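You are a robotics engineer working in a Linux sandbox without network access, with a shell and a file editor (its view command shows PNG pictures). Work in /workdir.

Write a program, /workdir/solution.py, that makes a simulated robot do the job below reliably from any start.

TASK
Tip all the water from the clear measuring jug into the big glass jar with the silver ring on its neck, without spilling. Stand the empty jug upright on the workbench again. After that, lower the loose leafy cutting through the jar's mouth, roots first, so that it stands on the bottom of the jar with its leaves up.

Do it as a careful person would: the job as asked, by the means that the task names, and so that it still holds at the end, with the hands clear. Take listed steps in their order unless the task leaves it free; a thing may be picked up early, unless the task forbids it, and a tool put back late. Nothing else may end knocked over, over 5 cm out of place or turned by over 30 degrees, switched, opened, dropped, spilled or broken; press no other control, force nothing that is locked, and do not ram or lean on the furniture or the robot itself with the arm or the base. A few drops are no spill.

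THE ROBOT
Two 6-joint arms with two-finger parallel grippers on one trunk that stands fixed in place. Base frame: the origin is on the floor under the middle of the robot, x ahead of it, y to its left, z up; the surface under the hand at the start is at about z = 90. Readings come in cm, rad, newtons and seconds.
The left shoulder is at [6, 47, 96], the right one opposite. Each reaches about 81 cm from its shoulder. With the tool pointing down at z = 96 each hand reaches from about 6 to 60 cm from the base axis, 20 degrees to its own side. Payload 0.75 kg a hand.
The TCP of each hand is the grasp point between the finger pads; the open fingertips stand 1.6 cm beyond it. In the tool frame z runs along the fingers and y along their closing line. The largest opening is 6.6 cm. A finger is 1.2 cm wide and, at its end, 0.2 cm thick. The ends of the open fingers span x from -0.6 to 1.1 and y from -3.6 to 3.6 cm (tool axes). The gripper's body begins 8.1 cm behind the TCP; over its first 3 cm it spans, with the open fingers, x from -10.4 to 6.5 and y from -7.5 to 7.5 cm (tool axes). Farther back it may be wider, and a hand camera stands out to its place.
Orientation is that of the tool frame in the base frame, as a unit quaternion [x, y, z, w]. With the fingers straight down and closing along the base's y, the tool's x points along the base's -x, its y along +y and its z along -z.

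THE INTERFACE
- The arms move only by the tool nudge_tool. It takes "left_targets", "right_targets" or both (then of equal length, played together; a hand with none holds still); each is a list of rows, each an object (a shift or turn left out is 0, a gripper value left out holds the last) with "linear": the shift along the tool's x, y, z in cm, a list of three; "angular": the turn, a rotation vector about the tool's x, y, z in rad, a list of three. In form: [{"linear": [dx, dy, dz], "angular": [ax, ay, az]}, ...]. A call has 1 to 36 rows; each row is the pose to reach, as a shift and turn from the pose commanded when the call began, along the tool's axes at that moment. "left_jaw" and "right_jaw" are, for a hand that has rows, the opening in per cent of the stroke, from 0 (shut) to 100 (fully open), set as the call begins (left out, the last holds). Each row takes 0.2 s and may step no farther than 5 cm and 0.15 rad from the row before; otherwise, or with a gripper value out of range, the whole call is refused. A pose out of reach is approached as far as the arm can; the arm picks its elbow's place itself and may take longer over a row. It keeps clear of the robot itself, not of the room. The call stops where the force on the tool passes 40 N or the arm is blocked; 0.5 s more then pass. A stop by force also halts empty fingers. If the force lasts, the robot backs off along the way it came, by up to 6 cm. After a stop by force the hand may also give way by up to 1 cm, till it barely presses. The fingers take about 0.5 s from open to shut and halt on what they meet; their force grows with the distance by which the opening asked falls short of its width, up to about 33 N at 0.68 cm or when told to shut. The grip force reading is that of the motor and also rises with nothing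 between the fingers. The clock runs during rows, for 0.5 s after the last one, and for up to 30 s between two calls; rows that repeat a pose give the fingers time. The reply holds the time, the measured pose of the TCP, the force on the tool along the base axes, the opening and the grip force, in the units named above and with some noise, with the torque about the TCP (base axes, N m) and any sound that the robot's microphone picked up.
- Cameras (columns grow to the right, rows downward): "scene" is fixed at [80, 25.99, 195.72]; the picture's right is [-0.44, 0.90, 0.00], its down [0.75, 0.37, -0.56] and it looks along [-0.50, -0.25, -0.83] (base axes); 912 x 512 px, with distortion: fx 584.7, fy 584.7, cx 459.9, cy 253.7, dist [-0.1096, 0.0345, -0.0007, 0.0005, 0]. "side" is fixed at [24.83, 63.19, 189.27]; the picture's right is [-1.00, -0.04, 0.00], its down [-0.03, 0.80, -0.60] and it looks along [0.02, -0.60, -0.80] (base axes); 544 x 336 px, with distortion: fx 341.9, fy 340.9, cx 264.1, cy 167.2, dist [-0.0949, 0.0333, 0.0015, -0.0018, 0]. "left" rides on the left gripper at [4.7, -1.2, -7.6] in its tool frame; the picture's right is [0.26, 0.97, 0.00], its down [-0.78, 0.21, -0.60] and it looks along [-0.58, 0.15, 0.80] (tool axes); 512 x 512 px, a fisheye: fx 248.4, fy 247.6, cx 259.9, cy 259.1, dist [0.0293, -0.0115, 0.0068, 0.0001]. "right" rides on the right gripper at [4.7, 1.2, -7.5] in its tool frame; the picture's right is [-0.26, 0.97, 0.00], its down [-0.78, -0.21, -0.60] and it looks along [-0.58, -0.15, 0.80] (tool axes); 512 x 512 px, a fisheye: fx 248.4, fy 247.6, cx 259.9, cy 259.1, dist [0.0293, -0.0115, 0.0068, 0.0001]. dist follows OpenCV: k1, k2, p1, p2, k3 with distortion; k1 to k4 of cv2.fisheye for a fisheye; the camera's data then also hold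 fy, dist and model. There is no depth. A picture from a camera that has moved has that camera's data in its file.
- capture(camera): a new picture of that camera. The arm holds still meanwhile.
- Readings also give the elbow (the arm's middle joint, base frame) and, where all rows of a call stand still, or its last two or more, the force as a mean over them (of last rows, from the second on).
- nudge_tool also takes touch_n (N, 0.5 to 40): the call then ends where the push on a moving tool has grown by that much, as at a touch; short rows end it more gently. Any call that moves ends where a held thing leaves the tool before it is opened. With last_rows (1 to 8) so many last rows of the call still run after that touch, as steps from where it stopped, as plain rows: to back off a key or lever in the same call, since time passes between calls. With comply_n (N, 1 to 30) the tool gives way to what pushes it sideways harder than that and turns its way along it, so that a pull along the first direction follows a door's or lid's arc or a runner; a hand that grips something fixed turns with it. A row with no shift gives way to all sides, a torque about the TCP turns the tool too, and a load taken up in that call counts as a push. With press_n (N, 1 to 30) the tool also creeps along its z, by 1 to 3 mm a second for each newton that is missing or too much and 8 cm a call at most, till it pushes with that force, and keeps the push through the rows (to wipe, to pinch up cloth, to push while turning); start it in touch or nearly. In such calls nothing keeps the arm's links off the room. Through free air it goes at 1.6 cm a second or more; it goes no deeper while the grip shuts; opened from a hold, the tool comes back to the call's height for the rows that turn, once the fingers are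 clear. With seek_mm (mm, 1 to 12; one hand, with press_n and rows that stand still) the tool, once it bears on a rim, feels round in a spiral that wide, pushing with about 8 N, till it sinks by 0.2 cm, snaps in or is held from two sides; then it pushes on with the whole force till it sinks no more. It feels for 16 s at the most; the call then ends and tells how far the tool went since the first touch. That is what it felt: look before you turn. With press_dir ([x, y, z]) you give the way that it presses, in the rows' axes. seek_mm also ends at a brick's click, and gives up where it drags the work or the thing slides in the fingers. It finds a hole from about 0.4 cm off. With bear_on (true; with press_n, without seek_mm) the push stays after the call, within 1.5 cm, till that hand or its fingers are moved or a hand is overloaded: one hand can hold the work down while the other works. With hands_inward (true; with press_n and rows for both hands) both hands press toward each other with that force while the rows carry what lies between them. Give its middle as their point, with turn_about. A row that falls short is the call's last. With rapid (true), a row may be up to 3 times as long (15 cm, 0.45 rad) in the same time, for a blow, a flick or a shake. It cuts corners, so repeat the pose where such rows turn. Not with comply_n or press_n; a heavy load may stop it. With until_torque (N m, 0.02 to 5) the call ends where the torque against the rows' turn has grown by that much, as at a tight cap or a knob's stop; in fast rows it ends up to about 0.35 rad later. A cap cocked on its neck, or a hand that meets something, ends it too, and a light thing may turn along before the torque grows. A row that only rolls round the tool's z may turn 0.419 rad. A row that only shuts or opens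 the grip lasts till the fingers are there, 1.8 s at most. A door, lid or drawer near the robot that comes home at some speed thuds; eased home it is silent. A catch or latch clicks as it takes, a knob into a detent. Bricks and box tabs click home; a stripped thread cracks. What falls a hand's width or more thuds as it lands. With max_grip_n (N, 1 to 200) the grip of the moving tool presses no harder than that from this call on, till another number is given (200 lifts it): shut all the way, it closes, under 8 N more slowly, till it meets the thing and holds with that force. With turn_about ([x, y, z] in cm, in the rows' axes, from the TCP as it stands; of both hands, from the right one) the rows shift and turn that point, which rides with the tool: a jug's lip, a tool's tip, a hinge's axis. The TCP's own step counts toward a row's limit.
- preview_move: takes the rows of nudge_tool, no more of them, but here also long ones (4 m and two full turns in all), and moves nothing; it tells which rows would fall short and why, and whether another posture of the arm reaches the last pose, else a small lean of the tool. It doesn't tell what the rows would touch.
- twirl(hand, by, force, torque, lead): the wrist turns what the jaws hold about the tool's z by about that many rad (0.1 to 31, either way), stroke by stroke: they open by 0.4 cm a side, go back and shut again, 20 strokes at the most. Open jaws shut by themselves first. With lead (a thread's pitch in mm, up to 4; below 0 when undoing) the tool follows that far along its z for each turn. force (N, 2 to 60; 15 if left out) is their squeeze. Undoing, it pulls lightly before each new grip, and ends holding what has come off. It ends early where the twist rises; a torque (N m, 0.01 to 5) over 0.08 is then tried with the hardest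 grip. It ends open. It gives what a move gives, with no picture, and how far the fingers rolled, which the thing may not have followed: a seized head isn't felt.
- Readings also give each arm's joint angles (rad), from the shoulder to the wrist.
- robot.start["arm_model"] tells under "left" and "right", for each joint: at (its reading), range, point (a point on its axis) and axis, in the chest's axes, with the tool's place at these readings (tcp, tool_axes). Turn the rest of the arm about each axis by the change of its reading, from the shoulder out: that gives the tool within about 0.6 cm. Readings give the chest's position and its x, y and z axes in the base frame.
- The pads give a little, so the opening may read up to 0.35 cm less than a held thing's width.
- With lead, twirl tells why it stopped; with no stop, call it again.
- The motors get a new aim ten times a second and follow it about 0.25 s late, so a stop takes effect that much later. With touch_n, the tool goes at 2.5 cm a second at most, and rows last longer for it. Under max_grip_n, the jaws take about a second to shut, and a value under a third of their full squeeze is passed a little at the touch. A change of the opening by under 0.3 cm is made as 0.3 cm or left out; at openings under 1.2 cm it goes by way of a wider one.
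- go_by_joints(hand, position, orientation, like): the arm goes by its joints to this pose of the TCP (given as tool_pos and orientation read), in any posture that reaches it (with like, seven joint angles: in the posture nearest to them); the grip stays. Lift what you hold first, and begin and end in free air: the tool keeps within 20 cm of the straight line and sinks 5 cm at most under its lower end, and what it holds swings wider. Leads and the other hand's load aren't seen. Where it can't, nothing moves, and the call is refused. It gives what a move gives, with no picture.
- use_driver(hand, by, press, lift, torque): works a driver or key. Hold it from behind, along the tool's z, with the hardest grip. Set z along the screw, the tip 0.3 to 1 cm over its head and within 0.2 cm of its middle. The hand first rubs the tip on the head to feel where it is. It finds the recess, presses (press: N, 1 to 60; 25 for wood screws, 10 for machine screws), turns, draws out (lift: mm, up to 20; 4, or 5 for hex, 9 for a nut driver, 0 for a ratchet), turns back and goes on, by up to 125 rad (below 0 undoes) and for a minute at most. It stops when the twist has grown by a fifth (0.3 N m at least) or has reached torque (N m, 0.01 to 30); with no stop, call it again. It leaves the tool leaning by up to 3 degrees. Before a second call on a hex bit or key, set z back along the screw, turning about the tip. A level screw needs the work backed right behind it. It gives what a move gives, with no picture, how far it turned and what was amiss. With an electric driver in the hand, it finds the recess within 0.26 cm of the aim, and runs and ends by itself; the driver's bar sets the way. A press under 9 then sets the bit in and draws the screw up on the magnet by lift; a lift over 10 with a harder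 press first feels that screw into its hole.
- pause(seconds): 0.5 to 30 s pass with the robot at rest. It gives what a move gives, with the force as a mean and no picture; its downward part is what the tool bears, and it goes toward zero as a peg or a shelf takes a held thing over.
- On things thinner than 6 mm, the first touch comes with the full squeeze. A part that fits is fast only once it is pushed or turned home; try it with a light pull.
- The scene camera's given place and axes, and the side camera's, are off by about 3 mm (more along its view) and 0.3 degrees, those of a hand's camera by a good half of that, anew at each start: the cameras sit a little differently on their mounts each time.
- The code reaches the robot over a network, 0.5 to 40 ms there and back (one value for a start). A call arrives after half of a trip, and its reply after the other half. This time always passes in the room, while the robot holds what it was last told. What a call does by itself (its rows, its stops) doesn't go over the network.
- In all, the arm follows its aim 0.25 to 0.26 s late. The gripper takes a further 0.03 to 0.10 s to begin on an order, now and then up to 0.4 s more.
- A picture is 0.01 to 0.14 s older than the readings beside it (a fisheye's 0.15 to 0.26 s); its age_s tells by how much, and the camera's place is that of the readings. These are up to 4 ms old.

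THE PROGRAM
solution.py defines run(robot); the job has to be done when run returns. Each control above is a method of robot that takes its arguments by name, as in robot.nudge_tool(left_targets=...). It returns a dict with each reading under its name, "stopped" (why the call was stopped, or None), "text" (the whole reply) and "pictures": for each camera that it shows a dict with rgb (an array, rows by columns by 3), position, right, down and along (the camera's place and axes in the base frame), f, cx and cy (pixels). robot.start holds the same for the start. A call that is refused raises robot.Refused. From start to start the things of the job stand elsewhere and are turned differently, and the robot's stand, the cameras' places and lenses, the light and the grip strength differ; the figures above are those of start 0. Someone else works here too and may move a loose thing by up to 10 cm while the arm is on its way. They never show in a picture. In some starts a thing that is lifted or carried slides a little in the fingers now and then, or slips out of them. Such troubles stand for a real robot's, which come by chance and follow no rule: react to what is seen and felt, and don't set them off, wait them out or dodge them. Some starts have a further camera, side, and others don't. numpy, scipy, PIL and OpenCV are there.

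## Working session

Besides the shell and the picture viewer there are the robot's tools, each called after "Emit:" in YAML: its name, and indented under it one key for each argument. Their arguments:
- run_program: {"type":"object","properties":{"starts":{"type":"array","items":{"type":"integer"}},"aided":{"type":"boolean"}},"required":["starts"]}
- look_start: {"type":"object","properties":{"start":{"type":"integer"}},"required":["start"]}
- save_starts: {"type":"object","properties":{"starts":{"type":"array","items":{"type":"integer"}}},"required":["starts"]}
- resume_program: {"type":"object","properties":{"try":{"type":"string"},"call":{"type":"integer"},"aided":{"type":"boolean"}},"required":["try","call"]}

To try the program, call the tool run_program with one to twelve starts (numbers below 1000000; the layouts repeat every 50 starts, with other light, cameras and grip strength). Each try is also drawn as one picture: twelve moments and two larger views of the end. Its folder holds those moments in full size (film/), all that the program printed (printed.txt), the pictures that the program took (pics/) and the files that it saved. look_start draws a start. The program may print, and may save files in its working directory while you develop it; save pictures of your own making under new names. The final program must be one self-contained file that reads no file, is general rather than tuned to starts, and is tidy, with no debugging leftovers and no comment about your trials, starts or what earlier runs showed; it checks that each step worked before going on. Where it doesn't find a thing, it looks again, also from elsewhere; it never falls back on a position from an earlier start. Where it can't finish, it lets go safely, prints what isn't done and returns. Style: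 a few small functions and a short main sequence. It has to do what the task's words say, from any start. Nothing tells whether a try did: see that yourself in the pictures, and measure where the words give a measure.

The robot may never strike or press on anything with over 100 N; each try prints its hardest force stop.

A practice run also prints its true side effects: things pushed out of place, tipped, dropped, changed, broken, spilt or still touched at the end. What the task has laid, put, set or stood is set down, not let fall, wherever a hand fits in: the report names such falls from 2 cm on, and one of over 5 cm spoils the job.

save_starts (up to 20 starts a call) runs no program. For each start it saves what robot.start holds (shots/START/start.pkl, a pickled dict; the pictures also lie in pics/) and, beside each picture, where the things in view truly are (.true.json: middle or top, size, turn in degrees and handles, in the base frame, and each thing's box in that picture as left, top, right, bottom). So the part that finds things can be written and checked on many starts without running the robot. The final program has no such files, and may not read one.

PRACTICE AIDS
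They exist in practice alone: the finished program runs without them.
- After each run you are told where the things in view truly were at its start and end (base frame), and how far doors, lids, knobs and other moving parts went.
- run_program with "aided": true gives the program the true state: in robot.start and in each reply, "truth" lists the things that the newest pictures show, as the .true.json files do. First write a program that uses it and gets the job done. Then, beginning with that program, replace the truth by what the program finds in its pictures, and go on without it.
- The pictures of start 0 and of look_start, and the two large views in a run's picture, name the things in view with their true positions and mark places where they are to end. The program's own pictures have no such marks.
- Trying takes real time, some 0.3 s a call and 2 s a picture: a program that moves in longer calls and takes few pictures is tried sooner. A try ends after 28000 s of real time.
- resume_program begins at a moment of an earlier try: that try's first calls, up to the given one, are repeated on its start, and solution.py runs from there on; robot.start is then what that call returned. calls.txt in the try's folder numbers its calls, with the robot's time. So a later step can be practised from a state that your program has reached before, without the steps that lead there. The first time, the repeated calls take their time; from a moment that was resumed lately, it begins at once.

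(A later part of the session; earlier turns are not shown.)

```bash
cd /workdir && cat src/a_*.py src/b_*.py src/c_*.py
```

```text
"""Pour the jug into the jar, stand the jug down again, then stand the cutting in the jar.

Things are found by fitting line models to the pictures. Grasps and paths are chosen with a
model of the arm. Units are cm and rad; a pose is a 4 x 4 matrix in the base frame.
"""
from collections import namedtuple
from itertools import product

import cv2
import numpy as np
from numpy.linalg import inv, norm
from scipy import ndimage
from scipy.interpolate import CubicSpline
from scipy.optimize import least_squares
from scipy.spatial.transform import Rotation

DEG = np.pi / 180
BENCH = 90.0


class Trouble(Exception):
    """A step could not be done."""


# ---------------------------------------------------------------- poses

def shift(x=0.0, y=0.0, z=0.0):
    offset = np.stack(np.broadcast_arrays(x, y, z), -1)
    pose = np.tile(np.eye(4), offset.shape[:-1] + (1, 1))
    pose[..., :3, 3] = offset
    return pose


def turn(axis, angle):
    i, j = {"x": (1, 2), "y": (2, 0), "z": (0, 1)}[axis]
    pose = np.tile(np.eye(4), np.shape(angle) + (1, 1))
    pose[..., i, i] = pose[..., j, j] = np.cos(angle)
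    pose[..., j, i] = np.sin(angle)
    pose[..., i, j] = -np.sin(angle)
    return pose


def from_vector(vector):
    """The pose for a shift and a rotation vector."""
    vector = np.asarray(vector, float)
    pose = shift(*vector[..., :3].T)
    pose[..., :3, :3] = Rotation.from_rotvec(vector[..., 3:]).as_matrix()
    return pose


def to_vector(pose):
    return np.concatenate([pose[..., :3, 3], Rotation.from_matrix(pose[..., :3, :3]).as_rotvec()], -1)


def place(pose, points):
    """Points (n x 3) moved by one pose or by each of several."""
    return points @ np.swapaxes(pose[..., :3, :3], -1, -2) + pose[..., None, :3, 3]


def heading(pose):
    return np.arctan2(pose[1, 0], pose[0, 0])


def lean(pose):
    return np.arccos(np.clip(pose[2, 2], -1, 1))


def standing(x, y, yaw=0.0):
    """The pose of something upright on the bench."""
    return shift(x, y, BENCH) @ turn("z", yaw)


def upright(pose):
    return standing(*pose[:2, 3], heading(pose))


def grid(*axes):
    """Every combination of the values, as one flat array for each axis."""
    return [a.ravel() for a in np.meshgrid(*axes, indexing="ij")]


# ---------------------------------------------------------------- the things

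def curve(knots, spacing):
    knots = np.array(knots, float)
    run = np.r_[0, np.cumsum(norm(np.diff(knots, axis=0), axis=1))]
    return CubicSpline(run, knots, bc_type="natural")(np.linspace(0, run[-1], int(run[-1] / spacing) + 1))


def circle(radius, z, count, span=np.pi):
    angle = np.linspace(-span, span, count, endpoint=False) + span / count
    radius = radius(abs(angle)) if callable(radius) else radius
    return np.c_[radius * np.cos(angle), radius * np.sin(angle), np.full(count, z)]


def blob(centre, radius):
    """A round patch, as three short wide lines that cross."""
    return [(centre + np.outer([-0.15, 0.15], radius * axis), radius) for axis in np.eye(3)]


class Lines:
    """Lines, given as (points, half width), that stand out in one channel by about `contrast`. Edges have no width."""

    def __init__(self, channel, contrast, *lines):
        self.channel, self.contrast = channel, contrast
        self.points = np.vstack([points for points, _ in lines])
        steps = np.vstack([np.gradient(points, axis=0) for points, _ in lines])
        self.ahead = self.points + 0.2 * steps / norm(steps, axis=1)[:, None]
        self.radius = np.concatenate([np.full(len(points), radius) for points, radius in lines])


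class Thing:
    """`lines` give its pose, `core` its place at any yaw, `patches` confirm it, `balls` are its bulk.

    `outline` gives finer lines for an eye at a known place in the thing's frame.
    `play` is how far it may shift and turn in the fingers, by its own axes.
    `plain` is the least support that a right fit has in the picture of the hand that holds it.
    A `heavy` thing keeps shut fingers apart and is felt when it is set down.
    """

    def __init__(self, name, lines, core, patches, balls, yaws, outline=None, play=None, plain=0.7, heavy=False):
        self.name, self.lines, self.core, self.patches, self.yaws = name, lines, core, patches, yaws
        self.outline, self.play, self.plain, self.heavy = outline or (lambda eye: lines), np.array(play), plain, heavy
        self.balls = np.vstack([np.c_[np.atleast_2d(p), np.full(len(np.atleast_2d(p)), r)] for p, r in balls])


def wall_radius(z):
    return 4.85 + 0.075 * z


def rod_edges(points, radii, eye):
    across = np.cross(np.gradient(points, axis=0), points - eye)
    across *= norm(across * radii, axis=1, keepdims=True) / np.sum(across ** 2, 1, keepdims=True)
    return (points + across, 0), (points - across, 0)


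def jug_outline(eye):
    """The rim, the two sides, the near half of the foot and the handle."""
    facing = np.arctan2(eye[1], eye[0])
    spread = np.arccos(np.clip(wall_radius(eye[2]) / np.hypot(*eye[:2]), -0.9, 0.9))
    heights = np.linspace(1, 11.5, 22)
    side = np.c_[wall_radius(heights), 0 * heights, heights]
    sides = [(place(pose, side), 0) for pose in turn("z", facing + np.array([-spread, spread]))]
    middle, span = (facing, spread) if eye[2] > 0 else (facing + np.pi, np.pi - spread)
    foot = place(turn("z", middle), circle(4.7, 0.1, 30, span))
    return Lines("grey", 0.06, *rod_edges(circle(rim_radius, JUG_HEIGHT, 48), 0.22, eye), *sides, (foot, 0),
                 *rod_edges(HANDLE, [0.52, 1.05, 0.52], eye))


def jar_outline(eye):
    """The flat top of the ring, which looks narrower where it is seen at a slant."""
    ring = circle(3.97, JAR_HEIGHT, 48)
    across = np.cross(np.gradient(ring, axis=0), ring - eye)
    return Lines("grey", 0.2, (ring, 0.36 * norm(across[:, :2], axis=1) / norm(across, axis=1)))


def rim_radius(angle):
    """The jug's rim, by the angle from its handle; the spout lies opposite."""
    return np.interp(angle / DEG, [120, 135, 147, 155, 162, 168, 174, 180],
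                     [5.86, 5.9, 6.01, 6.25, 6.57, 6.9, 7.05, 7.08])


JUG_HEIGHT, JAR_HEIGHT, JAR_FLOOR = 14.45, 17.4, 0.4
LIP = np.array([-7.05, 0.0, JUG_HEIGHT])
HANDLE = curve([[6.3, 0, 13.7], [7.3, 0, 13.7], [8.4, 0, 13.4], [9.25, 0, 12.6], [9.62, 0, 11.3], [9.55, 0, 9],
                [9.42, 0, 6], [9.3, 0, 3.5]], 0.45)
HANDLE_TOP = curve([[6.6, 0, 13.6], [7.6, 0, 13.55], [8.7, 0, 13.2]], 0.3)
STEMS = [
    [[0.21, 0.45, 2.5], [0.66, 0.32, 7], [0.82, -0.05, 12], [0.39, -0.32, 17], [-0.06, -0.63, 21], [-0.29, -0.8, 23.5]],
    [[0.89, 0.05, 2.5], [0.89, 0.07, 7.3], [0.33, 0.31, 11.9], [-0.66, -0.61, 16.35], [-2.05, -1.49, 19.15],
     [-4.11, -3.17, 23.1]],
    [[-0.57, -0.07, 2.5], [-0.5, -0.04, 7], [-0.78, -0.46, 12], [-1.74, -1.2, 16], [-3.06, -1.71, 18.2],
     [-4.48, -2.07, 19.26], [-7.98, -2.57, 20.2], [-12.18, -3.21, 21.2]]]
LEAVES = np.array([[0.1, -0.8, 25.3], [-5.8, -5.4, 25.3]])
ROOTS = np.array([0.08, -0.1])
ALL_YAWS = np.arange(0, 360, 6) * DEG

JUG = Thing("jug",
            Lines("grey", 0.06, (circle(rim_radius, JUG_HEIGHT, 90), 0.1), (HANDLE_TOP, 1.0)),
            Lines("grey", 0.06, (circle(5.9, JUG_HEIGHT, 36), 0.1)),
            Lines("grey", 0.1, (HANDLE_TOP, 1.0), *blob([0, 0, 1.5], 5.0)),
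            [(circle(3.8, 12.6, 10), 2.3), (circle(3.2, 7.5, 8), 2.4), (circle(2.8, 2.0, 8), 2.2),
             ([-6, 0, 13.6], 1.2), (curve([[8, 0, 13], [9.5, 0, 11], [9.4, 0, 4]], 2.2), 1.3)],
            ALL_YAWS, jug_outline, play=[0.2, 0.3, 0.3] + [3 * DEG] * 3, plain=0.42, heavy=True)
JAR = Thing("jar",
            Lines("grey", 0.3, (circle(3.97, JAR_HEIGHT, 48), 0.36)),
            Lines("grey", 0.3, (circle(3.97, JAR_HEIGHT, 24), 0.36)),
            Lines("green", 0.03, *blob([0, 0, 1.5], 5.0)),
            [(circle(3.3, 16.3, 12), 1.2), (circle(2.5, 12.5, 8), 2.5), ([[0, 0, 8], [0, 0, 4]], 5.0)],
            [0.0], jar_outline)
CUTTING = Thing("cutting",
                Lines("green", 0.05, *[(curve(stem, 0.6), 0.2) for stem in STEMS]),
                Lines("green", 0.05, (curve([[0.2, 0.15, 4], [0.1, -0.05, 13]], 0.7), 0.8), *blob([0, 0, 2], 3.0)),
                Lines("green", 0.08, *blob([0, 0, 2], 3.0), *blob(LEAVES[0], 1.8), *blob(LEAVES[1], 2.8)),
                [([0, 0, 2], 3.0), (curve([[0, 0, 6], [0.2, -0.05, 13], [-0.1, -0.55, 22]], 2.5), 1.2),
                 (curve(STEMS[1][3:], 2), 0.6), (curve(STEMS[2][3:], 1.8), 0.6),
                 (LEAVES[0], 2.0), (LEAVES[1], 2.9)],
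                ALL_YAWS, play=[0.25, 0.25, 0.9, 3 * DEG, 3 * DEG, 6 * DEG])


# ---------------------------------------------------------------- seeing

class Frame:
    """A pose that a fit may correct: parent, pivot, a correction within `doubt`, then offset."""

    def __init__(self, pivot, doubt, parent=None, offset=np.eye(4)):
        self.pivot, self.doubt, self.parent, self.offset = pivot, np.array(doubt), parent, offset
        self.error = np.zeros(6)

    def chain(self):
        return [self] + (self.parent.chain() if self.parent else [])

    def pose(self, errors=None):
        error = errors[self] if errors else self.error
        own = self.pivot @ from_vector(error * self.doubt) @ self.offset
        return self.parent.pose(errors) @ own if self.parent else own


def camera_pose(picture):
    axes = Rotation.from_matrix(np.array([picture[k] for k in ("right", "down", "along")], float).T)
    return from_vector(np.r_[picture["position"], axes.as_rotvec()])


def unhidden(eye, points, balls):
    """Which points no ball hides from the eye."""
    balls = balls[norm(balls[:, :3] - eye, axis=1) > balls[:, 3] + 0.5]
    distance = norm(points - eye, axis=1)[:, None]
    along = (points - eye) / distance @ (balls[:, :3] - eye).T
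    hit = np.sum((balls[:, :3] - eye) ** 2, 1) - along ** 2 < (0.9 * balls[:, 3]) ** 2
    return ~np.any(hit & (along > 0) & (along < distance), 1)


class View:
    """A picture and its camera's frame; `balls` are the robot's parts, which hide what lies behind them."""

    def __init__(self, picture, frame, balls):
        self.frame, self.size = frame, np.array(picture["rgb"].shape[1::-1])
        self.focal = np.array([picture["f"], picture.get("fy", picture["f"])])
        self.centre = np.array([picture["cx"], picture["cy"]])
        self.dist = np.r_[picture.get("dist", []), np.zeros(5)]
        self.fisheye = picture.get("model") == "fisheye"
        self.balls = place_balls(inv(frame.pose()), balls)
        rgb = cv2.GaussianBlur(picture["rgb"].astype(np.float32), (0, 0), 0.8 if self.fisheye else 0.65)
        grey = rgb.mean(2)
        green = (rgb[..., 1] - (rgb[..., 0] + rgb[..., 2]) / 2) / (cv2.blur(grey, (7, 7)) + 25)
        grey = np.log(grey + 15)
        self.maps = {"grey": grey, "green": green, "slope": 2 * np.dstack(np.gradient(grey)[::-1])}

    def pixels(self, points):
        """The pixels of points given in the camera's frame."""
        k, x, y, z = self.dist, points[..., 0], points[..., 1], points[..., 2]
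        if self.fisheye:
            off = np.hypot(x, y) + 1e-9
            angle = np.arctan2(off, z)
            scale = angle * np.polyval([k[3], k[2], k[1], k[0], 1], angle ** 2) / off
            u, v = x * scale, y * scale
        else:
            x, y = x / z, y / z
            r2 = x * x + y * y
            scale = np.polyval([k[4], k[1], k[0], 1], r2)
            u = x * scale + 2 * k[2] * x * y + k[3] * (r2 + 2 * x * x)
            v = y * scale + 2 * k[3] * x * y + k[2] * (r2 + 2 * y * y)
        return np.stack([u, v], -1) * self.focal + self.centre

    def sees(self, points):
        """Which points, given in the camera's frame, lie in the picture and are not hidden."""
        pixel, distance = self.pixels(points), norm(points, axis=-1)
        inside = np.all((pixel > 4) & (pixel < self.size - 5), -1) & (points[:, 2] > 0.52 * distance)
        return inside & unhidden(np.zeros(3), points, self.balls)

    def trace(self, lines, local):
        """Pixels, normals and half widths of lines at poses given in the camera's frame."""
        points = place(local, lines.points)
        pixel = self.pixels(points)
        step = self.pixels(place(local, lines.ahead)) - pixel
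        normal = step[..., ::-1] * [1, -1] / (norm(step, axis=-1, keepdims=True) + 1e-9)
        return pixel, normal, lines.radius * self.focal[0] / norm(points, axis=-1)

    def ridge(self, lines, pixel, normal, width, flanks=(1, -1)):
        """How a band of that half width stands out from both its sides, or an edge of none; 1 is a plain line."""
        def at(offset, channel=lines.channel):
            where = (pixel + normal * offset[..., None]).astype(np.float32)
            return cv2.remap(self.maps[channel], where, None, cv2.INTER_LINEAR, borderMode=cv2.BORDER_REPLICATE)
        if not width.any():
            slope = at(width, "slope").view(np.complex64)[..., 0] * (normal @ [1, -1j])
            return (abs(slope.real) - abs(slope.imag)) / lines.contrast
        middle, flank = (at(0.6 * width) + at(-0.6 * width) + at(0 * width)) / 3, 1.15 * width + 1.7
        return (middle - np.maximum(at(flanks[0] * flank), at(flanks[1] * flank))) / lines.contrast

    def support(self, lines, poses):
        """For each pose, the share of the lines that the picture bears out."""
        parts = np.array_split(inv(self.frame.pose()) @ poses, len(poses) // 3000 + 1)
        return np.concatenate([np.clip(self.ridge(lines, *self.trace(lines, p)), -0.4, 1).mean(1) for p in parts])


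def free_flanks(pixel, normal, width):
    """How many flank widths off, to either side of each band, no other band lies."""
    steps = np.outer([1, -1], [1, 1.6, 2.2, 2.8, 3.4])
    apart = (pixel + (steps[..., None] * (1.15 * width + 1.7))[..., None] * normal)[..., None, :] - pixel
    across = np.sum(apart * normal, -1)
    covered = np.any((abs(across) < width + 1.2) & (np.sum(apart ** 2, -1) - across ** 2 < (1.7 * width) ** 2), -1)
    return np.take_along_axis(steps, covered.argmin(1), 1)


def likeness(thing, view, poses):
    """How much the picture looks like the thing at each pose."""
    return 0.7 * view.support(thing.lines, poses) + 0.3 * view.support(thing.patches, poses)


def candidates(thing, view):
    """The likeliest poses in one picture of a thing that stands on the bench."""
    xs, ys = np.arange(16, 70, 0.3), np.arange(-60, 60, 0.3)
    spots = standing(*grid(xs, ys))
    shown = view.sees(place(inv(view.frame.pose()), spots[:, :3, 3] + thing.core.points.mean(0)))
    if not shown.any():
        return []
    score = np.full(len(spots), -1.0)
    score[shown] = view.support(thing.core, spots[shown])
    score = score.reshape(len(xs), len(ys))
    peaks = np.argwhere(score == ndimage.maximum_filter(score, 9))
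    near, best = np.arange(-0.9, 1, 0.225), []
    for i, j in peaks[np.argsort(-score[tuple(peaks.T)])[:6]]:
        poses = standing(*grid(xs[i] + near, ys[j] + near, thing.yaws))
        like = likeness(thing, view, poses)
        best.append((like.max(), poses[like.argmax()]))
    return [pose for _, pose in sorted(best, key=lambda pair: -pair[0])[:2]]


class Sight:
    """One thing in one view, with the marks where the picture has its lines."""

    def __init__(self, view, thing, frame):
        self.view, self.frame = view, frame
        self.lines = thing.outline(inv(self.local())[:3, 3])
        self.marks, self.support, self.shown = None, 0.0, 0.0

    def local(self, errors=None):
        return inv(self.view.frame.pose(errors)) @ self.frame.pose(errors)

    def slopes(self, frames):
        """The lines' pixels, and how they move with each error of the frames."""
        steps = 1e-3 * np.eye(6 * len(frames) + 1)[:, 1:]
        errors = {frame: frame.error + steps[:, 6 * i:6 * i + 6] for i, frame in enumerate(frames)}
        pixel = self.view.pixels(place(self.local(errors), self.lines.points))
        return pixel[0], np.moveaxis(pixel[1:] - pixel[0], 0, -1) / 1e-3

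    def match(self, frames, spread):
        """Look round the lines for the best match that errors of covariance `spread` allow."""
        points, ahead = place(self.local(), self.lines.points), place(self.local(), self.lines.ahead)
        shown = self.view.sees(points) & (norm(np.cross(ahead, points), axis=1) > 0.07 * norm(points, axis=1))
        self.marks, self.support, self.shown = None, 0.0, shown.mean()
        if shown.sum() < 12:
            return
        pixel, normal, width = (part[shown] for part in self.view.trace(self.lines, self.local()))
        sways = self.slopes(frames)[1][shown] @ np.linalg.cholesky(spread)
        sways = sways @ np.linalg.svd(np.vstack(sways), False)[2][:6].T
        reach = int(np.clip(3 * norm(sways, axis=2).max(), 10, 56))
        offsets = np.transpose(grid(*[np.arange(-reach, reach + 1)] * 2))
        flanks = free_flanks(pixel, normal, width)
        ridges = np.clip(self.view.ridge(self.lines, pixel + offsets[:, None], normal, width, flanks), 0, 1)
        best, chance = best_sway(ridges.reshape(2 * reach + 1, 2 * reach + 1, -1).astype(np.float32), sways)
        near = pixel + sways @ best + np.linspace(-1, 1, 7)[:, None, None] * normal * (1.2 + width[:, None] / 4)
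        profile = self.view.ridge(self.lines, near, normal, width, flanks)
        weight = np.clip(profile.max(0), 0, 1)
        self.support = (weight.mean() - chance) / (1.001 - chance)
        if self.support > 0.42:
            self.marks = shown, near[profile.argmax(0), np.arange(len(pixel))], normal, weight / (1 + width / 4)

    def equations(self, frames):
        """Weighted equations that pull the lines onto their marks; the edges of clear things weigh less."""
        shown, marks, normal, weight = self.marks
        pixel, slopes = self.slopes(frames)
        miss = np.sum((marks - pixel[shown]) * normal, -1)
        weight = weight / np.sqrt(1 + np.minimum(miss * weight, 4 * np.median(abs(miss)) + 3) ** 2)
        weight *= 1 if self.lines.radius.any() else 0.35
        return np.einsum("nik,ni,n->nk", slopes[shown], normal, weight), miss * weight


def best_sway(ridges, sways):
    """The mix of sways that lays the lines on the highest ridges round them, and the score of mere chance."""
    rng, middle, each = np.random.default_rng(0), len(ridges) // 2, np.arange(len(sways))
    size = norm(sways, axis=(0, 1)) / np.sqrt(len(sways))
    tried = 1.3 * rng.standard_normal((int(min(60 * np.prod(1 + size / 1.5), 16000)), len(size)))
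    for slack in 3, 2, 1, 0:
        wide = cv2.dilate(ridges, np.ones((2 * slack + 1, 2 * slack + 1)))
        column, row = np.clip(np.rint(tried @ sways.transpose(1, 2, 0)).astype(int) + middle, 0, 2 * middle)
        top = tried[np.argsort(0.003 * np.sum(tried ** 2, 1) - wide[column, row, each].mean(1))[:60]]
        jitter = np.linspace(0, 1, 40)[:, None, None] * np.minimum(0.7 * slack / size, 0.7)
        tried = np.vstack(top + jitter * rng.standard_normal((40,) + top.shape))
    return top[0], cv2.dilate(ridges, np.ones((2, 2))).mean()


def fit(sights):
    """Correct the frames of cameras and things together, till the things' lines lie on the pictures."""
    frames = list(dict.fromkeys(f for s in sights for f in s.view.frame.chain() + s.frame.chain()))

    def system(chosen):
        parts = [sight.equations(frames) for sight in chosen if sight.marks]
        rows = np.vstack([np.eye(6 * len(frames))] + [rows for rows, _ in parts])
        sides = np.concatenate([-frame.error for frame in frames] + [sides for _, sides in parts])
        return rows.T @ rows, rows.T @ sides

    for sight in sights:
        sight.match(frames, np.eye(6 * len(frames)))
        sight.marks = None
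    sights = sorted((s for s in sights if s.support > 0.3), key=lambda s: (1 - s.support) / s.shown)
    for scale, sight in product((1, 0.3), sights):
        sight.match(frames, scale ** 2 * inv(system([s for s in sights if s is not sight])[0]))
        for _ in range(3):
            for frame, step in zip(frames, np.linalg.solve(*system(sights)).reshape(-1, 6)):
                frame.error = frame.error + step
```

```bash
cd /workdir && cat src/d_*.py src/e_*.py
```

```text
# ---------------------------------------------------------------- the arm's model

SHOULDER = {"left": np.array([6.0, 47.0, 96.0]), "right": np.array([6.0, -47.0, 96.0])}
JOINT_SIGN = {"left": np.array([-1, 1, 1, -1, 1, -1]), "right": np.ones(6)}
LOWEST = np.array([-3.05, -1.81, 0.035, -2.95, 0.17, -2.95])
HIGHEST = np.array([3.05, 1.22, 3.1, 2.95, 2.2, 2.95])
UPPER_ARM, FOREARM, HAND = np.array([5.96, 0.0, 30.0]), 30.0, 19.97
LEVEL = turn("y", np.pi / 2)
STROKE = 6.6


def links(side, joints):
    """The poses of elbow, wrist and tool."""
    q = np.moveaxis(joints, -1, 0)
    elbow = shift(*SHOULDER[side]) @ turn("z", q[0]) @ turn("y", q[1]) @ shift(*UPPER_ARM) @ turn("y", q[2] - np.pi / 2)
    wrist = elbow @ shift(FOREARM) @ turn("x", q[3]) @ turn("y", q[4])
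    return elbow, wrist, wrist @ turn("x", q[5]) @ shift(HAND) @ LEVEL


def solve(side, path):
    """Joints along tool paths (..., n, 4, 4); the wrist always stays bent the same way."""
    wrist = path[..., :3, 3] - HAND * path[..., :3, 2] - SHOULDER[side]
    upper, offset = norm(UPPER_ARM), np.arctan2(UPPER_ARM[0], UPPER_ARM[2])
    out, distance = norm(wrist[..., :2], axis=-1), norm(wrist, axis=-1)
    fold = np.arccos(np.clip((distance ** 2 - upper ** 2 - FOREARM ** 2) / (2 * upper * FOREARM), -1, 1))
    swing = np.arctan2(wrist[..., 1], wrist[..., 0])
    tip = np.arctan2(out, wrist[..., 2]) - np.arctan2(FOREARM * np.sin(fold), upper + FOREARM * np.cos(fold)) - offset
    rest = turn("y", np.pi / 2 - tip - fold - offset) @ turn("z", -swing) @ path @ inv(LEVEL)
    twist = np.unwrap(np.arctan2(rest[..., 1, 0], -rest[..., 2, 0]))
    roll = np.unwrap(np.arctan2(rest[..., 0, 1], rest[..., 0, 2]))
    return np.stack([swing, tip, fold + offset, twist, np.arccos(np.clip(rest[..., 0, 0], -1, 1)), roll], -1)


def ease_of(joints):
    """How well the arm can work at these joints: 1 with ease, 0 just about, less not at all.

    An arm that is nearly straight is avoided, as its friction then reads as a great force.
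    """
    tip, fold = np.exp(1j * joints[..., 1]), np.exp(1j * joints[..., 2])
    wrist = tip * (complex(UPPER_ARM[2], UPPER_ARM[0]) + FOREARM * fold)
    stops = np.minimum(joints - LOWEST, HIGHEST - joints).min(-1)
    bent = (joints[..., 2] - 0.5) / 0.7
    return np.min([(stops - 0.08) / 0.25, bent * abs(bent), (wrist.imag - 6) / 6], 0)


def gripper_balls(opening):
    """The gripper's bulk as rows of x, y, z and radius, in the tool's frame."""
    y = opening / 2
    fingers = [(x, s * (y + out), z, r) for s in (-1, 1) for x, out, z, r in
               [(0.4, 0.2, 1.0, 0.7), (0.4, 0.7, -0.3, 1.1), (0.3, 1.2, -2, 1.7), (1.4, 1.4, -4.3, 1.7),
                (-1.3, 1.4, -4.3, 1.6), (1.5, 2.6, -5.8, 1.6), (-1.5, 2.6, -5.8, 1.6)]]
    rail = [(0, y, -8.3, 2.5) for y in (-6, -3, 0, 3, 6)]
    cameras = [(5, 0, -7.8, 2.0), (-5, 0, -12, 2.0), (-8.5, 0, -11.5, 3.2)]
    return np.array(fingers + rail + cameras + [(-1, 0, -12, 3.0), (0, 0, -16, 3.5), (0, 0, -20, 3.6)])


def place_balls(pose, balls):
    centres = place(pose, balls[:, :3])
    return np.concatenate([centres, np.broadcast_to(balls[:, 3:], centres.shape[:-1] + (1,))], -1)


def arm_balls(side, joints, tool_balls):
    """The balls of forearm and tool."""
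    elbow, _, tool = links(side, joints)
    forearm = np.array([(x, 0, 0, 3.6) for x in range(0, 30, 5)])
    return np.concatenate([place_balls(elbow, forearm), place_balls(tool, tool_balls)], -2)


def shoulder_balls(side, joints):
    """The balls of the arm's foot and upper arm."""
    turret = shift(*SHOULDER[side]) @ turn("z", joints[..., 0])
    foot = place_balls(turret, np.array([(0, 0, -2, 7.5), (0, 0, -9, 10.0)]))
    upper = place_balls(turret @ turn("y", joints[..., 1]), np.array([(0, 0, z, 3.8) for z in range(8, 31, 5)]))
    return np.concatenate([foot, upper], -2)


def gap(balls, others):
    """The least distance between balls (..., n, 4) and others (..., m, 4)."""
    squares = (np.sum(balls[..., :, None, :3] ** 2, -1) + np.sum(others[..., None, :, :3] ** 2, -1)
               - 2 * balls[..., :3] @ np.swapaxes(others[..., :3], -1, -2))
    return np.min(np.sqrt(np.maximum(squares, 0)) - balls[..., :, None, 3] - others[..., None, :, 3], axis=(-1, -2))


# ---------------------------------------------------------------- moving

FAST, CAREFUL, SLOW = (3.5, 0.12), (1.6, 0.06), (0.6, 0.03)


def timed(side, path, pace):
    """Rows along a path that start and end gently; `pace` is the most cm and rad in a row.

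    The straighter the arm, the more slowly its elbow moves.
    """
    steps, fold = to_vector(inv(path[:-1]) @ path[1:]), solve(side, path)[:, 2]
    elbow = abs(np.diff(fold)) / np.clip(np.minimum(fold[:-1], fold[1:]) - 0.65, 0.15, 1) / FAST[1]
    cost = np.max([norm(steps[:, :3], axis=1) / pace[0], norm(steps[:, 3:], axis=1) / pace[1], elbow], 0)
    spent = np.r_[0, np.cumsum(cost + 1e-6)]
    count = int(spent[-1]) + 3
    speed = np.minimum(np.minimum(np.arange(count) + 1, count - np.arange(count)), 3)
    index = np.interp(spent[-1] * np.cumsum(speed) / speed.sum(), spent, np.arange(len(path)))
    first = np.minimum(index.astype(int), len(steps) - 1)
    return path[first] @ from_vector(steps[first] * (index - first)[:, None])


class Arm:
    """One arm. `bias` leads from the tool's reading to its true pose, `hold` from there to what it holds.

    `trail` lists the tool's poses since it took that thing up from `spot`.
    """

    def __init__(self, robot, side):
        self.robot, self.side = robot, side
        self.note(robot.start)
        self.command, self.bias, self.measured = self.reading, np.eye(4), np.inf
        self.mount = inv(self.reading) @ camera_pose(robot.start["pictures"][side])
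        self.held, self.hold, self.first_hold, self.trail, self.spot = None, None, None, [], None
        self.gape, self.slipped, self.haste = None, False, 1.0

    def note(self, reply):
        rotation = Rotation.from_quat(reply[self.side + "_orientation"]).as_rotvec()
        self.reading = from_vector(np.r_[reply[self.side + "_tool_pos"], rotation])
        self.joints = np.delete(reply[self.side + "_joint angles"], 2) * JOINT_SIGN[self.side]
        self.opening, self.upthrust = reply[self.side + "_grip_width"], reply[self.side + "_ft_force"][2]

    @property
    def pose(self):
        return self.reading @ self.bias

    @property
    def empty(self):
        return self.slipped or (self.held.heavy and self.opening < 0.15)

    @property
    def slack(self):
        """How unsure `bias` and `hold` are, up to 1; it grows as the joints leave the `measured` ones."""
        return min(0.35 + 0.65 * np.max(abs(self.joints - self.measured)), 1)

    def balls(self):
        tool = place_balls(self.bias, gripper_balls(self.opening))
        return np.vstack([arm_balls(self.side, self.joints, tool), shoulder_balls(self.side, self.joints)])

    def send(self, poses, **options):
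        """One call through commanded poses."""
        rows = [{"linear": v[:3].tolist(), "angular": v[3:].tolist()} for v in to_vector(inv(self.command) @ poses)]
        reply = self.robot.nudge_tool(**{self.side + "_targets": rows}, **options)
        self.note(reply)
        self.command = self.reading if reply["stopped"] else poses[-1]
        if reply["stopped"]:
            self.slipped = "left the tool" in reply["stopped"]
            self.haste = self.haste if self.slipped else 0.5
            raise Trouble(f"the {self.side} arm was stopped: {reply['stopped']}")

    def play(self, commands, pace):
        rows = timed(self.side, np.concatenate([[self.command], commands]), self.haste * np.array(pace))
        for part in np.array_split(rows, (len(rows) - 1) // min(36, int(2.8 / pace[1])) + 1):
            self.send(part)

    def follow(self, path, pace=CAREFUL):
        """Take the true tool through poses, keeping the lead that the command has on the reading."""
        path = np.reshape(path, (-1, 4, 4)) @ inv(self.bias)
        path[:, :3, 3] += self.command[:3, 3] - self.reading[:3, 3]
        path[:, :3, :3] = self.command[:3, :3] @ self.reading[:3, :3].T @ path[:, :3, :3]
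        self.play(path, pace)

    def settle(self, target, within=0.2):
        """Make up for what the soft joints fall short of the target."""
        for _ in range(5):
            miss = to_vector(inv(self.pose) @ target)
            if norm(miss[:3]) < within and norm(miss[3:]) < 4 * within * DEG:
                break
            self.follow(target, SLOW)

    def swing(self, stops):
        """Go straight from one set of joint angles to the next."""
        joints = np.vstack([np.linspace(a, b, 25)[1:] for a, b in zip([self.joints, *stops], stops)])
        self.play(links(self.side, joints)[2], FAST)

    def jaws(self, opening):
        self.send(np.array([self.command] * 6), **{self.side + "_jaw": 100 * opening / STROKE})
```

```bash
cd /workdir && cat src/f_*.py src/g_*.py
```

```text
# ---------------------------------------------------------------- what is where

FIXED_DOUBT = [0.25] * 3 + [0.2 * DEG] * 3
HAND_DOUBT = [0.4] * 3 + [2.2 * DEG, 2.2 * DEG, 3.5 * DEG]
MOUNT_DOUBT = [0.05] * 3 + [0.1 * DEG] * 3
STANDING_DOUBT = [0.8, 0.8, 0.1, 0.2 * DEG, 0.2 * DEG, 5 * DEG]
GUESS_DOUBT = [1.8, 1.8, 0.1, 0.2 * DEG, 0.2 * DEG, 6 * DEG]


def hand_frame(arm):
    """The hand's true pose as a frame to fit; the less sure its bias, the more of it is given up."""
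    pose = arm.reading @ from_vector((1 - 0.3 * arm.slack ** 2) * to_vector(arm.bias))
    return Frame(pose @ shift(z=-10), np.multiply(HAND_DOUBT, arm.slack), offset=shift(z=10))


class Look:
    """Things fitted to a set of pictures, from where they are believed to be or from a guess."""

    def __init__(self, scene, pictures, things, guess=None):
        self.scene, self.guess, self.frames = scene, guess, {}
        self.hands = {side: hand_frame(arm) for side, arm in scene.arms.items()}
        balls = np.vstack([arm.balls() for arm in scene.arms.values()])
        self.views = {name: View(picture, self.camera(name, picture), balls) for name, picture in pictures.items()}
        for thing in things:
            arm, guessed = scene.holder(thing), guess is not None and thing is things[-1]
            pose = guess if guessed else scene.where(thing)
            if arm:
                hold = inv(arm.pose) @ pose
                pivot = shift(*-hold[:3, 3]) @ hold
                doubt = thing.play * (2.5 if guessed else arm.slack)
                self.frames[thing] = Frame(pivot, doubt, self.hands[arm.side], inv(pivot) @ hold)
            else:
                self.frames[thing] = Frame(pose, GUESS_DOUBT if guessed else STANDING_DOUBT)
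        self.sights = {(thing, name): Sight(view, thing, self.frames[thing])
                       for thing in things for name, view in self.views.items()}
        fit(list(self.sights.values()))

    def camera(self, name, picture):
        if name in self.hands:
            return Frame(self.scene.arms[name].mount, MOUNT_DOUBT, self.hands[name])
        return Frame(camera_pose(picture), FIXED_DOUBT)

    def cameras(self, thing):
        """The cameras that bear the thing out."""
        return [name for name in self.views if self.sights[thing, name].marks]

    def doubts(self, thing):
        """Whether the thing may have moved: under two cameras bear it out, or not the fixed one, or not its hand's."""
        fixed, holder = self.sights[thing, "scene"], self.scene.holder(thing)
        return (len(self.cameras(thing)) < 2 or (fixed.shown > 0.5 and fixed.support < 0.55)
                or (holder and self.sights[thing, holder.side].support < thing.plain))

    def misses(self, thing):
        return not self.cameras(thing) and any(self.sights[thing, name].shown > 0.7 for name in self.views)

    def evidence(self, thing):
        """How well the pictures bear the fit out; each camera adds up to 2."""
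        pose, sights = self.frames[thing].pose()[None], [self.sights[thing, name] for name in self.cameras(thing)]
        return sum(sight.shown * (likeness(thing, sight.view, pose)[0] + sight.support) for sight in sights)

    def keep(self):
        """Take the fit as the new belief."""
        used = {frame for sight in self.sights.values() if sight.marks
                for frame in {*sight.view.frame.chain()} ^ {*sight.frame.chain()}}
        for side, arm in self.scene.arms.items():
            if self.hands[side] in used:
                arm.bias = inv(arm.reading) @ self.hands[side].pose()
                arm.measured = arm.joints if self.guess is None else arm.measured
        for thing, frame in self.frames.items():
            if frame.parent:
                self.scene.holder(thing).hold = inv(frame.parent.pose()) @ frame.pose()
            else:
                self.scene.places[thing] = upright(frame.pose())
        return self


class Scene:
    """The two arms and where the things are believed to be."""

    def __init__(self, robot):
        self.robot = robot
        self.arms = {side: Arm(robot, side) for side in SHOULDER}
        self.eye = np.array(robot.start["pictures"]["scene"]["position"])
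        self.places, self.tried = {}, []

    def where(self, thing):
        holder = self.holder(thing)
        return holder.pose @ holder.hold if holder else self.places[thing]

    def holder(self, thing):
        return next((arm for arm in self.arms.values() if arm.held is thing), None)

    def other(self, arm):
        return next(other for other in self.arms.values() if other is not arm)

    def travel(self, arm, goal):
        if np.max(abs(goal - arm.joints)) > 0.06:
            arm.swing(route(Room(self, arm.side), arm.joints, goal, arm.opening))

    def capture(self):
        reply = self.robot.pause(seconds=0.5)
        for arm in self.arms.values():
            arm.note(reply)
        return {name: self.robot.capture(camera=name)["pictures"][name] for name in ("scene", *self.arms)}

    def look(self, thing):
        """Measure the thing and the jar afresh."""
        pictures = self.capture()
        look = Look(self, pictures, [JAR, thing])
        doubted = [other for other in (JAR, thing) if look.doubts(other)]
        if any([self.find(pictures, other, 1.1 * look.evidence(other)) for other in doubted]):
            look = Look(self, pictures, [JAR, thing])
        return look.keep()

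    def find(self, pictures, thing, least=0):
        """Search for a thing on the bench, or below where it was held; it counts as found where two cameras agree."""
        things = [JAR, thing] if JAR in self.places and thing is not JAR else [thing]
        if self.holder(thing):
            guesses = shift(z=-np.arange(0, 7, 2)) @ self.where(thing)
        else:
            guesses = [pose for view in Look(self, pictures, []).views.values() for pose in candidates(thing, view)]
            guesses += [self.places[thing]] if thing in self.places else []
        best = max((Look(self, pictures, things, guess) for guess in guesses), key=lambda look: look.evidence(thing))
        return len(best.cameras(thing)) > 1 and best.evidence(thing) > max(least, 1.2) and best.keep()
# ---------------------------------------------------------------- planning

APPROACH, LIFT, HOVER = 7.0, 6.0, 2.5
Plan = namedtuple("Plan", "score arm grasp way joints")
NO_PLAN = Plan(0, None, None, None, None)


class Room:
    """What one arm has to keep clear of. Behind the things the bench may be cluttered."""

    def __init__(self, scene, side, but=None):
        self.side = side
        things = [place_balls(scene.where(thing), thing.balls) for thing in scene.places if thing is not but]
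        self.balls = np.vstack([arm.balls() for arm in scene.arms.values() if arm.side != side] + things)
        self.back = max([pose[0, 3] for pose in scene.places.values()], default=35)

    def around(self, balls):
        x, z, radius = balls[..., 0], balls[..., 2], balls[..., 3]
        floor = BENCH + np.clip(x + radius - self.back - 7, 0.5, 11)
        walls = np.min([z - radius - floor, self.back + 22 - x - radius, 160 - z - radius], 0).min(-1)
        return np.minimum(gap(balls, self.balls), walls)

    def clearance(self, joints, opening):
        balls = arm_balls(self.side, joints, gripper_balls(opening))
        return np.minimum(self.around(balls), gap(balls[..., 6:, :], shoulder_balls(self.side, joints)))


def route(room, start, goal, opening):
    """Joints to pass on a short, clear way; close to its ends, less room will do."""
    rng, share = np.random.default_rng(0), np.linspace(0, 1, 14)[:, None]
    ends = np.array([start, goal])
    tips, least = links(room.side, ends)[2][:, :3, 3], room.clearance(ends, opening) - 0.3
    for wanted, spread in (5, 0), (5, 0.2), (5, 0.4), (5, 0.7), (3.5, 0.4), (3.5, 0.7), (2, 0.4), (2, 0.7):
        vias = start + np.array([[1 / 3], [2 / 3]]) * (goal - start)
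        if spread:
            vias = ends + rng.uniform(0, 0.5, (150, 2, 1)) * (ends[::-1] - ends) + rng.normal(0, spread, (150, 2, 6))
        stops = np.insert(np.clip(vias, LOWEST + 0.1, HIGHEST - 0.1).reshape(-1, 2, 6), [0, 2], ends, 1)
        joints = stops[:, :-1, None] + share * np.diff(stops, axis=1)[:, :, None]
        from_ends = norm(links(room.side, joints)[2][..., None, :3, 3] - tips, axis=-1)
        needed = np.minimum((least + 0.2 * from_ends).min(-1), wanted)
        reached = ease_of(joints) >= min(*ease_of(ends), 0)
        clear = np.all(reached & (room.clearance(joints, opening) >= needed), (1, 2))
        if clear.any():
            stops = min(stops[clear], key=lambda s: norm(np.diff(s, axis=0), axis=1).sum())
            return stops[1:] if spread else stops[-1:]
    raise Trouble(f"no clear way for the {room.side} arm")


def best_plan(scene, thing, grasps, ways, free):
    """The best arm, grasp and way for the thing; grasps and ways are given as (cost, poses).

    The thing itself has to be clear of the room in the slice `free` of its way. Grasps that were tried cost more.
    """
    holder, best = scene.holder(thing), NO_PLAN
    grasps = [(0, inv(holder.hold))] if holder else grasps
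    cost = np.add.outer([cost for cost, _ in ways],
                        [cost + 0.5 * sum(grasp is tried for tried in scene.tried) for cost, grasp in grasps])
    tools = np.array([way for _, way in ways])[:, None] @ np.array([grasp for _, grasp in grasps])[:, None]
    tools = np.concatenate([tools[:, :, :1] @ shift(z=0 if holder else -APPROACH), tools], 2)
    for arm in [holder] if holder else scene.arms.values():
        room, joints = Room(scene, arm.side, but=thing), solve(arm.side, tools)
        bound = np.minimum(ease_of(joints).min(-1) + (0.2 if holder else 0), 1) * np.exp(-cost)
        for w, g in zip(*np.unravel_index(np.argsort(-bound, None)[:600], bound.shape)):
            if bound[w, g] <= best.score:
                break
            load = place_balls(ways[w][1], thing.balls)
            clear = min(room.clearance(joints[w, g], 3.0).min(), room.around(load[free]).min(initial=9) + 1,
                        gap(load, shoulder_balls(arm.side, joints[w, g, 1:])).min())
            score = bound[w, g] * np.interp(clear, [-0.5, -0.4, 1.5] if holder else [-0.4, 0.6, 2.5], [0, 0.05, 1])
            if score > best.score:
                best = Plan(score, arm, grasps[g][1], ways[w][1], joints[w, g])
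    return best


def aimed(point, azimuth, dip):
    """The tool at a point, pointing along `azimuth` and down by `dip`, with its camera below the fingers."""
    return shift(*point) @ turn("z", azimuth) @ turn("y", np.pi / 2 + dip)


def handle_grasps():
    """The fingers come from one side, slanted downward, and pinch the flat of the handle's upright bar."""
    return [(np.interp(dip, [5, 20, 35, 50], [0.2, 0, 0.15, 1.3]),
             aimed((9.5, -0.6 * way, min(9.7, 10.9 - dip / 24)), way * np.pi / 2, dip * DEG))
            for dip, way in product(range(5, 51, 5), (1, -1))]


def top_grasps():
    """The fingers come from above and pinch the top of the handle: enough to slide the jug, not to lift it."""
    return [(abs(dip - 90) / 100, aimed((9.1, 0, 12.4), np.pi, dip * DEG) @ turn("z", roll))
            for dip, roll in product(range(45, 121, 15), (0, np.pi))]


def pouring(jar, bearing, tilt):
    """The jug tipped by `tilt` with its lip over the jar's mouth and its body toward `bearing`."""
    back = np.interp(tilt / DEG, [10, 40, 52], [9.0, 2.8, 1.3])
    above = np.interp(tilt / DEG, [10, 40, 52, 62, 75, 102], [3.5, 4.2, 3.7, 3.0, 2.7, 3.0])
    return (standing(*jar[:2, 3], bearing) @ shift(back, 0, JAR_HEIGHT + above)
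            @ turn("y", -tilt) @ shift(*-LIP))


def carrying(jug, jar, bearing, twist):
    """The jug's way from the bench round the jar to where tipping begins, as it turns by `twist`."""
    end = pouring(jar, bearing, 10 * DEG)
    polar = [complex(*(pose[:2, 3] - jar[:2, 3])) for pose in (jug, end)]
    share = np.linspace(0, 1, POUR.carry - 1)
    spot = polar[0] * (polar[1] / polar[0]) ** share
    height = np.interp(share, [0, 1], [BENCH + LIFT, end[2, 3]])
    across = (shift(jar[0, 3] + spot.real, jar[1, 3] + spot.imag, height)
              @ turn("z", heading(jug) + share * twist) @ turn("y", -10 * DEG * share))
    return np.concatenate([[jug], across])


def pour_ways(jug, jar):
    """The jug's ways from the bench to full tilt, one for each side of the jar."""
    tilts = np.linspace(20, 102, 9) * DEG
    return [(abs(twist) / 15, np.concatenate([carrying(jug, jar, heading(jug) + twist, twist),
                                              pouring(jar, heading(jug) + twist, tilts)]))
            for twist in np.arange(-280, 281, 8) * DEG]


def stem_grasps():
    """The fingertips pinch the upright stem below its leaf."""
    return [(abs(dip - 22) / 100 + ((off - 10) / 120) ** 2,
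             aimed((-0.08, -0.62, 21.0), (201 + off) * DEG, dip * DEG) @ shift(z=-1))
            for off, dip in product(range(-90, 91, 15), (2, 12, 22, 32))]


def bare_stem_grasps(cost):
    """The fingers pinch the bare stem that bends over: this reaches farther, but holds less firmly."""
    return [(cost, aimed((-9.0, -2.7, 20.4), 9 * DEG, dip * DEG)) for dip in (-10, 5, 20, 35, 50)]


def over_jar(jar, yaw, height):
    """The cutting upright with the middle of its roots on the jar's axis, so high above the bench."""
    return standing(*jar[:2, 3], yaw) @ shift(*-ROOTS, height)


def plant_ways(cutting, jar):
    """The cutting's ways from the bench to the jar's floor, one for each turn that it may make."""
    share = np.linspace(0, 1, PLANT.carry - 1)
    spots = cutting[:2, 3] + share[:, None] * (jar[:2, 3] - cutting[:2, 3])
    heights = np.interp(-norm(spots - jar[:2, 3], axis=1), [-16, -10], [LIFT, JAR_HEIGHT + HOVER])
    return [(abs(twist) / 15, np.concatenate([
        [cutting], standing(*spots.T, heading(cutting) + share * twist) @ shift(z=heights),
        over_jar(jar, heading(cutting) + twist, np.linspace(JAR_HEIGHT, JAR_FLOOR, 5))]))
        for twist in np.arange(-200, 201, 10) * DEG]


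# A way reaches the jar after `carry` poses. At pose `key`, the other hand's camera has to see the points `watched`.
Job = namedtuple("Job", "thing grasps loose_grasps ways carry key watched")
POUR = Job(JUG, handle_grasps(), top_grasps(), pour_ways, 14, 18, JUG.lines.points)
PLANT = Job(CUTTING, stem_grasps() + bare_stem_grasps(3.9), stem_grasps() + bare_stem_grasps(1), plant_ways, 11, 10,
            np.vstack([curve(stem[:4], 0.6) for stem in STEMS]))


def job_plan(scene, job, start=None):
    ways = job.ways(scene.where(job.thing) if start is None else start, scene.places[JAR])
    return best_plan(scene, job.thing, job.grasps, ways, slice(1, job.carry))


def shifting_ways(scene, job, least):
    """Ways to turn the thing on the bench and to move it along the row of things, till its job scores over `least`."""
    start, share, ways = scene.places[job.thing], np.linspace(0, 1, 10), []
    others = np.vstack([place_balls(pose, thing.balls)
                        for thing, pose in scene.places.items() if thing is not job.thing])
    front = min(pose[0, 3] for pose in scene.places.values()) - start[0, 3]
    heights = np.interp(share, [0, 0.1, 0.9, 1], [0, 1, 1, 0]) * (0.2 if job.thing.heavy else 2.0)
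    for x, y, twist in product({0, front}, np.arange(-20, 11, 5) * np.sign(start[1, 3]),
                               np.array([-130, -90, -60, -35, 0, 35, 60, 90, 130]) * DEG):
        way = shift(x * share, y * share, heights) @ start @ turn("z", twist * share)
        gaps = gap(place_balls(way, job.thing.balls), others)
        score = job_plan(scene, job, way[-1]).score if gaps.min() >= min(gaps[0], 1.5) else 0
        if score > least:
            ways.append((np.hypot(x, y) / 12 + abs(twist) / 3 - np.log(score), way))
    return ways


def lookout(scene, arm, points, hiding, busy):
    """Joints from which this hand's camera sees the points past `hiding` balls, and keeps off `busy` balls."""
    room, target = Room(scene, arm.side), (points.min(0) + points.max(0)) / 2
    room.balls = np.vstack([room.balls, busy.reshape(-1, 4)])
    azimuth, dip, distance, roll, off = grid(np.arange(0, 360, 15) * DEG, np.array([25, 38, 50, 62]) * DEG,
                                             [26, 33, 41], [0, np.pi], np.array([5, 18, 40]) * DEG)
    tools = (aimed(target, azimuth, dip) @ shift(z=-distance) @ turn("z", roll) @ turn("y", off)
             @ shift(*-arm.mount[:3, 3]))
    eyes, joints = tools @ arm.mount, solve(arm.side, tools[:, None])[:, 0]
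    fixed = (scene.eye - target) / norm(scene.eye - target)
    crossing = norm(np.cross(eyes[:, :3, 3] - target, fixed), axis=1) / distance
    cost = distance / 40 + off / 3 + abs(dip - 50 * DEG) + (1 - crossing)
    best, bound = (0, arm.joints), np.minimum(ease_of(joints), 1) * np.exp(-cost)
    for i in np.argsort(-bound):
        if bound[i] <= best[0]:
            break
        balls, local = arm_balls(arm.side, joints[i], gripper_balls(STROKE)), place(inv(eyes[i]), points)
        ahead = local[:, 2] > 0.6 * norm(local, axis=1)
        seen = np.mean(ahead & unhidden(eyes[i, :3, 3], points, np.vstack([balls, hiding])))
        score = bound[i] * min((room.clearance(joints[i], STROKE) - 2.5) / 2, 1)
        score *= seen ** 3 * (0.1 + unhidden(scene.eye, points, balls).mean()) / 1.1
        if score > best[0]:
            best = score, joints[i]
    return best[1]
```

```bash
cd /workdir && ls runs/040_start129/pics | grep png | sed -n 100,140p; cat dev/snap.py | head -80
```

```text
261_right.png
263_scene.png
264_left.png
265_right.png
269_scene.png
270_left.png
271_right.png
275_scene.png
276_left.png
277_right.png
280_scene.png
281_left.png
282_right.png
286_scene.png
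287_left.png
288_right.png
293_scene.png
294_left.png
295_right.png
300_scene.png
301_left.png
302_right.png
305_scene.png
306_left.png
307_right.png
317_scene.png
318_left.png
319_right.png
325_scene.png
326_left.png
327_right.png
331_scene.png
332_left.png
333_right.png
337_scene.png
338_left.png
339_right.png
342_scene.png
343_left.png
344_right.png
347_scene.png
import os; os.environ['OMP_NUM_THREADS']=os.environ['OPENBLAS_NUM_THREADS']='1'
import cv2; cv2.setNumThreads(1)
import glob as _g, pickle, json, sys
for _f in sorted(_g.glob('/workdir/src/[a-z]_*.py')): exec(compile(open(_f).read(),_f,'exec'))
_h=open('/workdir/dev/h.py').read(); exec(_h[:_h.index('def stack')])
BY={t.name:t for t in NAMES}
def snaps(run):
    S=pickle.load(open(f'/workdir/runs/{run}/snaps.pkl','rb'))
    for i,s in enumerate(S): s['run']=run; s['i']=i
    return S
def pic(run,pid):
    f=sorted(_g.glob(f'/workdir/runs/{run}/pics/*_{pid[0]}.png'))[pid[1]]
    p=json.load(open(f[:-3]+'json')); p['rgb']=cv2.imread(f)[...,::-1]; return p
def restore(s):
    sc=Scene.__new__(Scene); sc.arms={}; sc.places={BY[k]:v for k,v in s['places'].items()}
    for k,d in s['arms'].items():
        a=Arm.__new__(Arm); a.__dict__.update(d); a.side=k; a.measured=np.inf; a.looks=0; a.held=BY.get(d['held']); sc.arms[k]=a
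    n=int(s['run'][:3]); fix=(shift(.1,-.15) if n<16 else shift(.2,-.5) if n<19 else np.eye(4))@(shift(-.12,.22) if n<22 else np.eye(4))
    if CUTTING in sc.places: sc.places[CUTTING]=sc.places[CUTTING]@fix
    for a in sc.arms.values():
        if a.held is CUTTING: a.hold=a.hold@fix
    P={c:pic(s['run'],i) for c,i in s['pics'].items()}; sc.eye=np.array(P['scene']['position']) if 'scene' in P else None
    return sc,P
def draw(sights,rgb,S=400,pad=12,gain=1.3,box=None,full=False):
    U=np.vstack([s.view.pixels(place(s.local(),s.lines.points)) for s in sights]); U=np.clip(U,0,sights[0].view.size)
    lo,hi=U.min(0),U.max(0); c=(lo+hi)/2; h=(hi-lo).max()/2+pad
    if full: c=sights[0].view.size/2; h=256
    k=S/(2*h); M=np.array([[k,0,-(c[0]-h)*k],[0,k,-(c[1]-h)*k]])
    o=np.clip(cv2.warpAffine(np.ascontiguousarray(rgb[...,::-1]),M,(S,S),flags=cv2.INTER_CUBIC)*float(gain),0,255).astype(np.uint8)
    for s in sights:
        P=place(s.local(),s.lines.points); w=np.zeros(len(P))
        if s.marks: w[s.marks[0]]=s.marks[3]*(1+s.view.trace(s.lines,s.local())[2][s.marks[0]]/4)
        for p,v,ww in zip((s.view.pixels(P)-(c-h))*k,s.view.sees(P),w):
            cv2.circle(o,(int(round(p[0]*16)),int(round(p[1]*16))),14,((0,255,0) if ww>.6 else (0,0,255)) if v else (255,0,0),-1,cv2.LINE_AA,4)
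    if box: a,b=(np.reshape(box,(2,2))-(c-h))*k; cv2.rectangle(o,tuple(int(x) for x in a),tuple(int(x) for x in b),(255,0,255),1)
    return o
def label(o,t): cv2.putText(o,t,(3,14),0,.45,(0,255,255),1,cv2.LINE_AA); return o
def sheet(ims,n,name='a'):
    ims=list(ims)
    while len(ims)%n: ims.append(ims[0]*0)
    cv2.imwrite('/workdir/pics/'+name+'.png',np.vstack([np.hstack(ims[i:i+n]) for i in range(0,len(ims),n)]))
def relook(s,th,truth=False):
    sc,P=restore(s)
    for t in NAMES:
        if t not in sc.places or (truth and not sc.holder(t)): sc.places[t]=tpose(s['T'],t)
    return Look(sc,P,[JAR,th] if th is not JAR else [JAR]),P
def show(run,items,n=4,S=380,**kw):
    SS=snaps(run); ims=[]
    for i,th,cams in items:
        L,P=relook(SS[i],th)
        for c in cams:
            c={'s':'scene','l':'left','r':'right'}[c]; X=[L.sights[th,c]]+([L.sights[JAR,c]] if L.sights[JAR,c].shown>.5 and th is not JAR else [])
            ims.append(label(draw(X,P[c]['rgb'],S,box=SS[i]['box'][c].get(NAMES[th]),**kw),f"{i} {c} "+' '.join(f'{x.support:.2f}' for x in X)))
    sheet(ims,n); return ims
```

```bash
cd /workdir && python -c "
import cv2,numpy as np
d='runs/040_start129/pics/'
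rows=[]
for a,b,c in ((280,281,282),(286,287,288),(293,294,295)):
    s=cv2.imread(d+f'{a}_scene.png'); l=cv2.imread(d+f'{b}_left.png'); r=cv2.imread(d+f'{c}_right.png')
    rows.append(np.hstack([s,l,r]))
cv2.imwrite('pics/a.png',np.vstack(rows))
"
```

```text
(no output)
```

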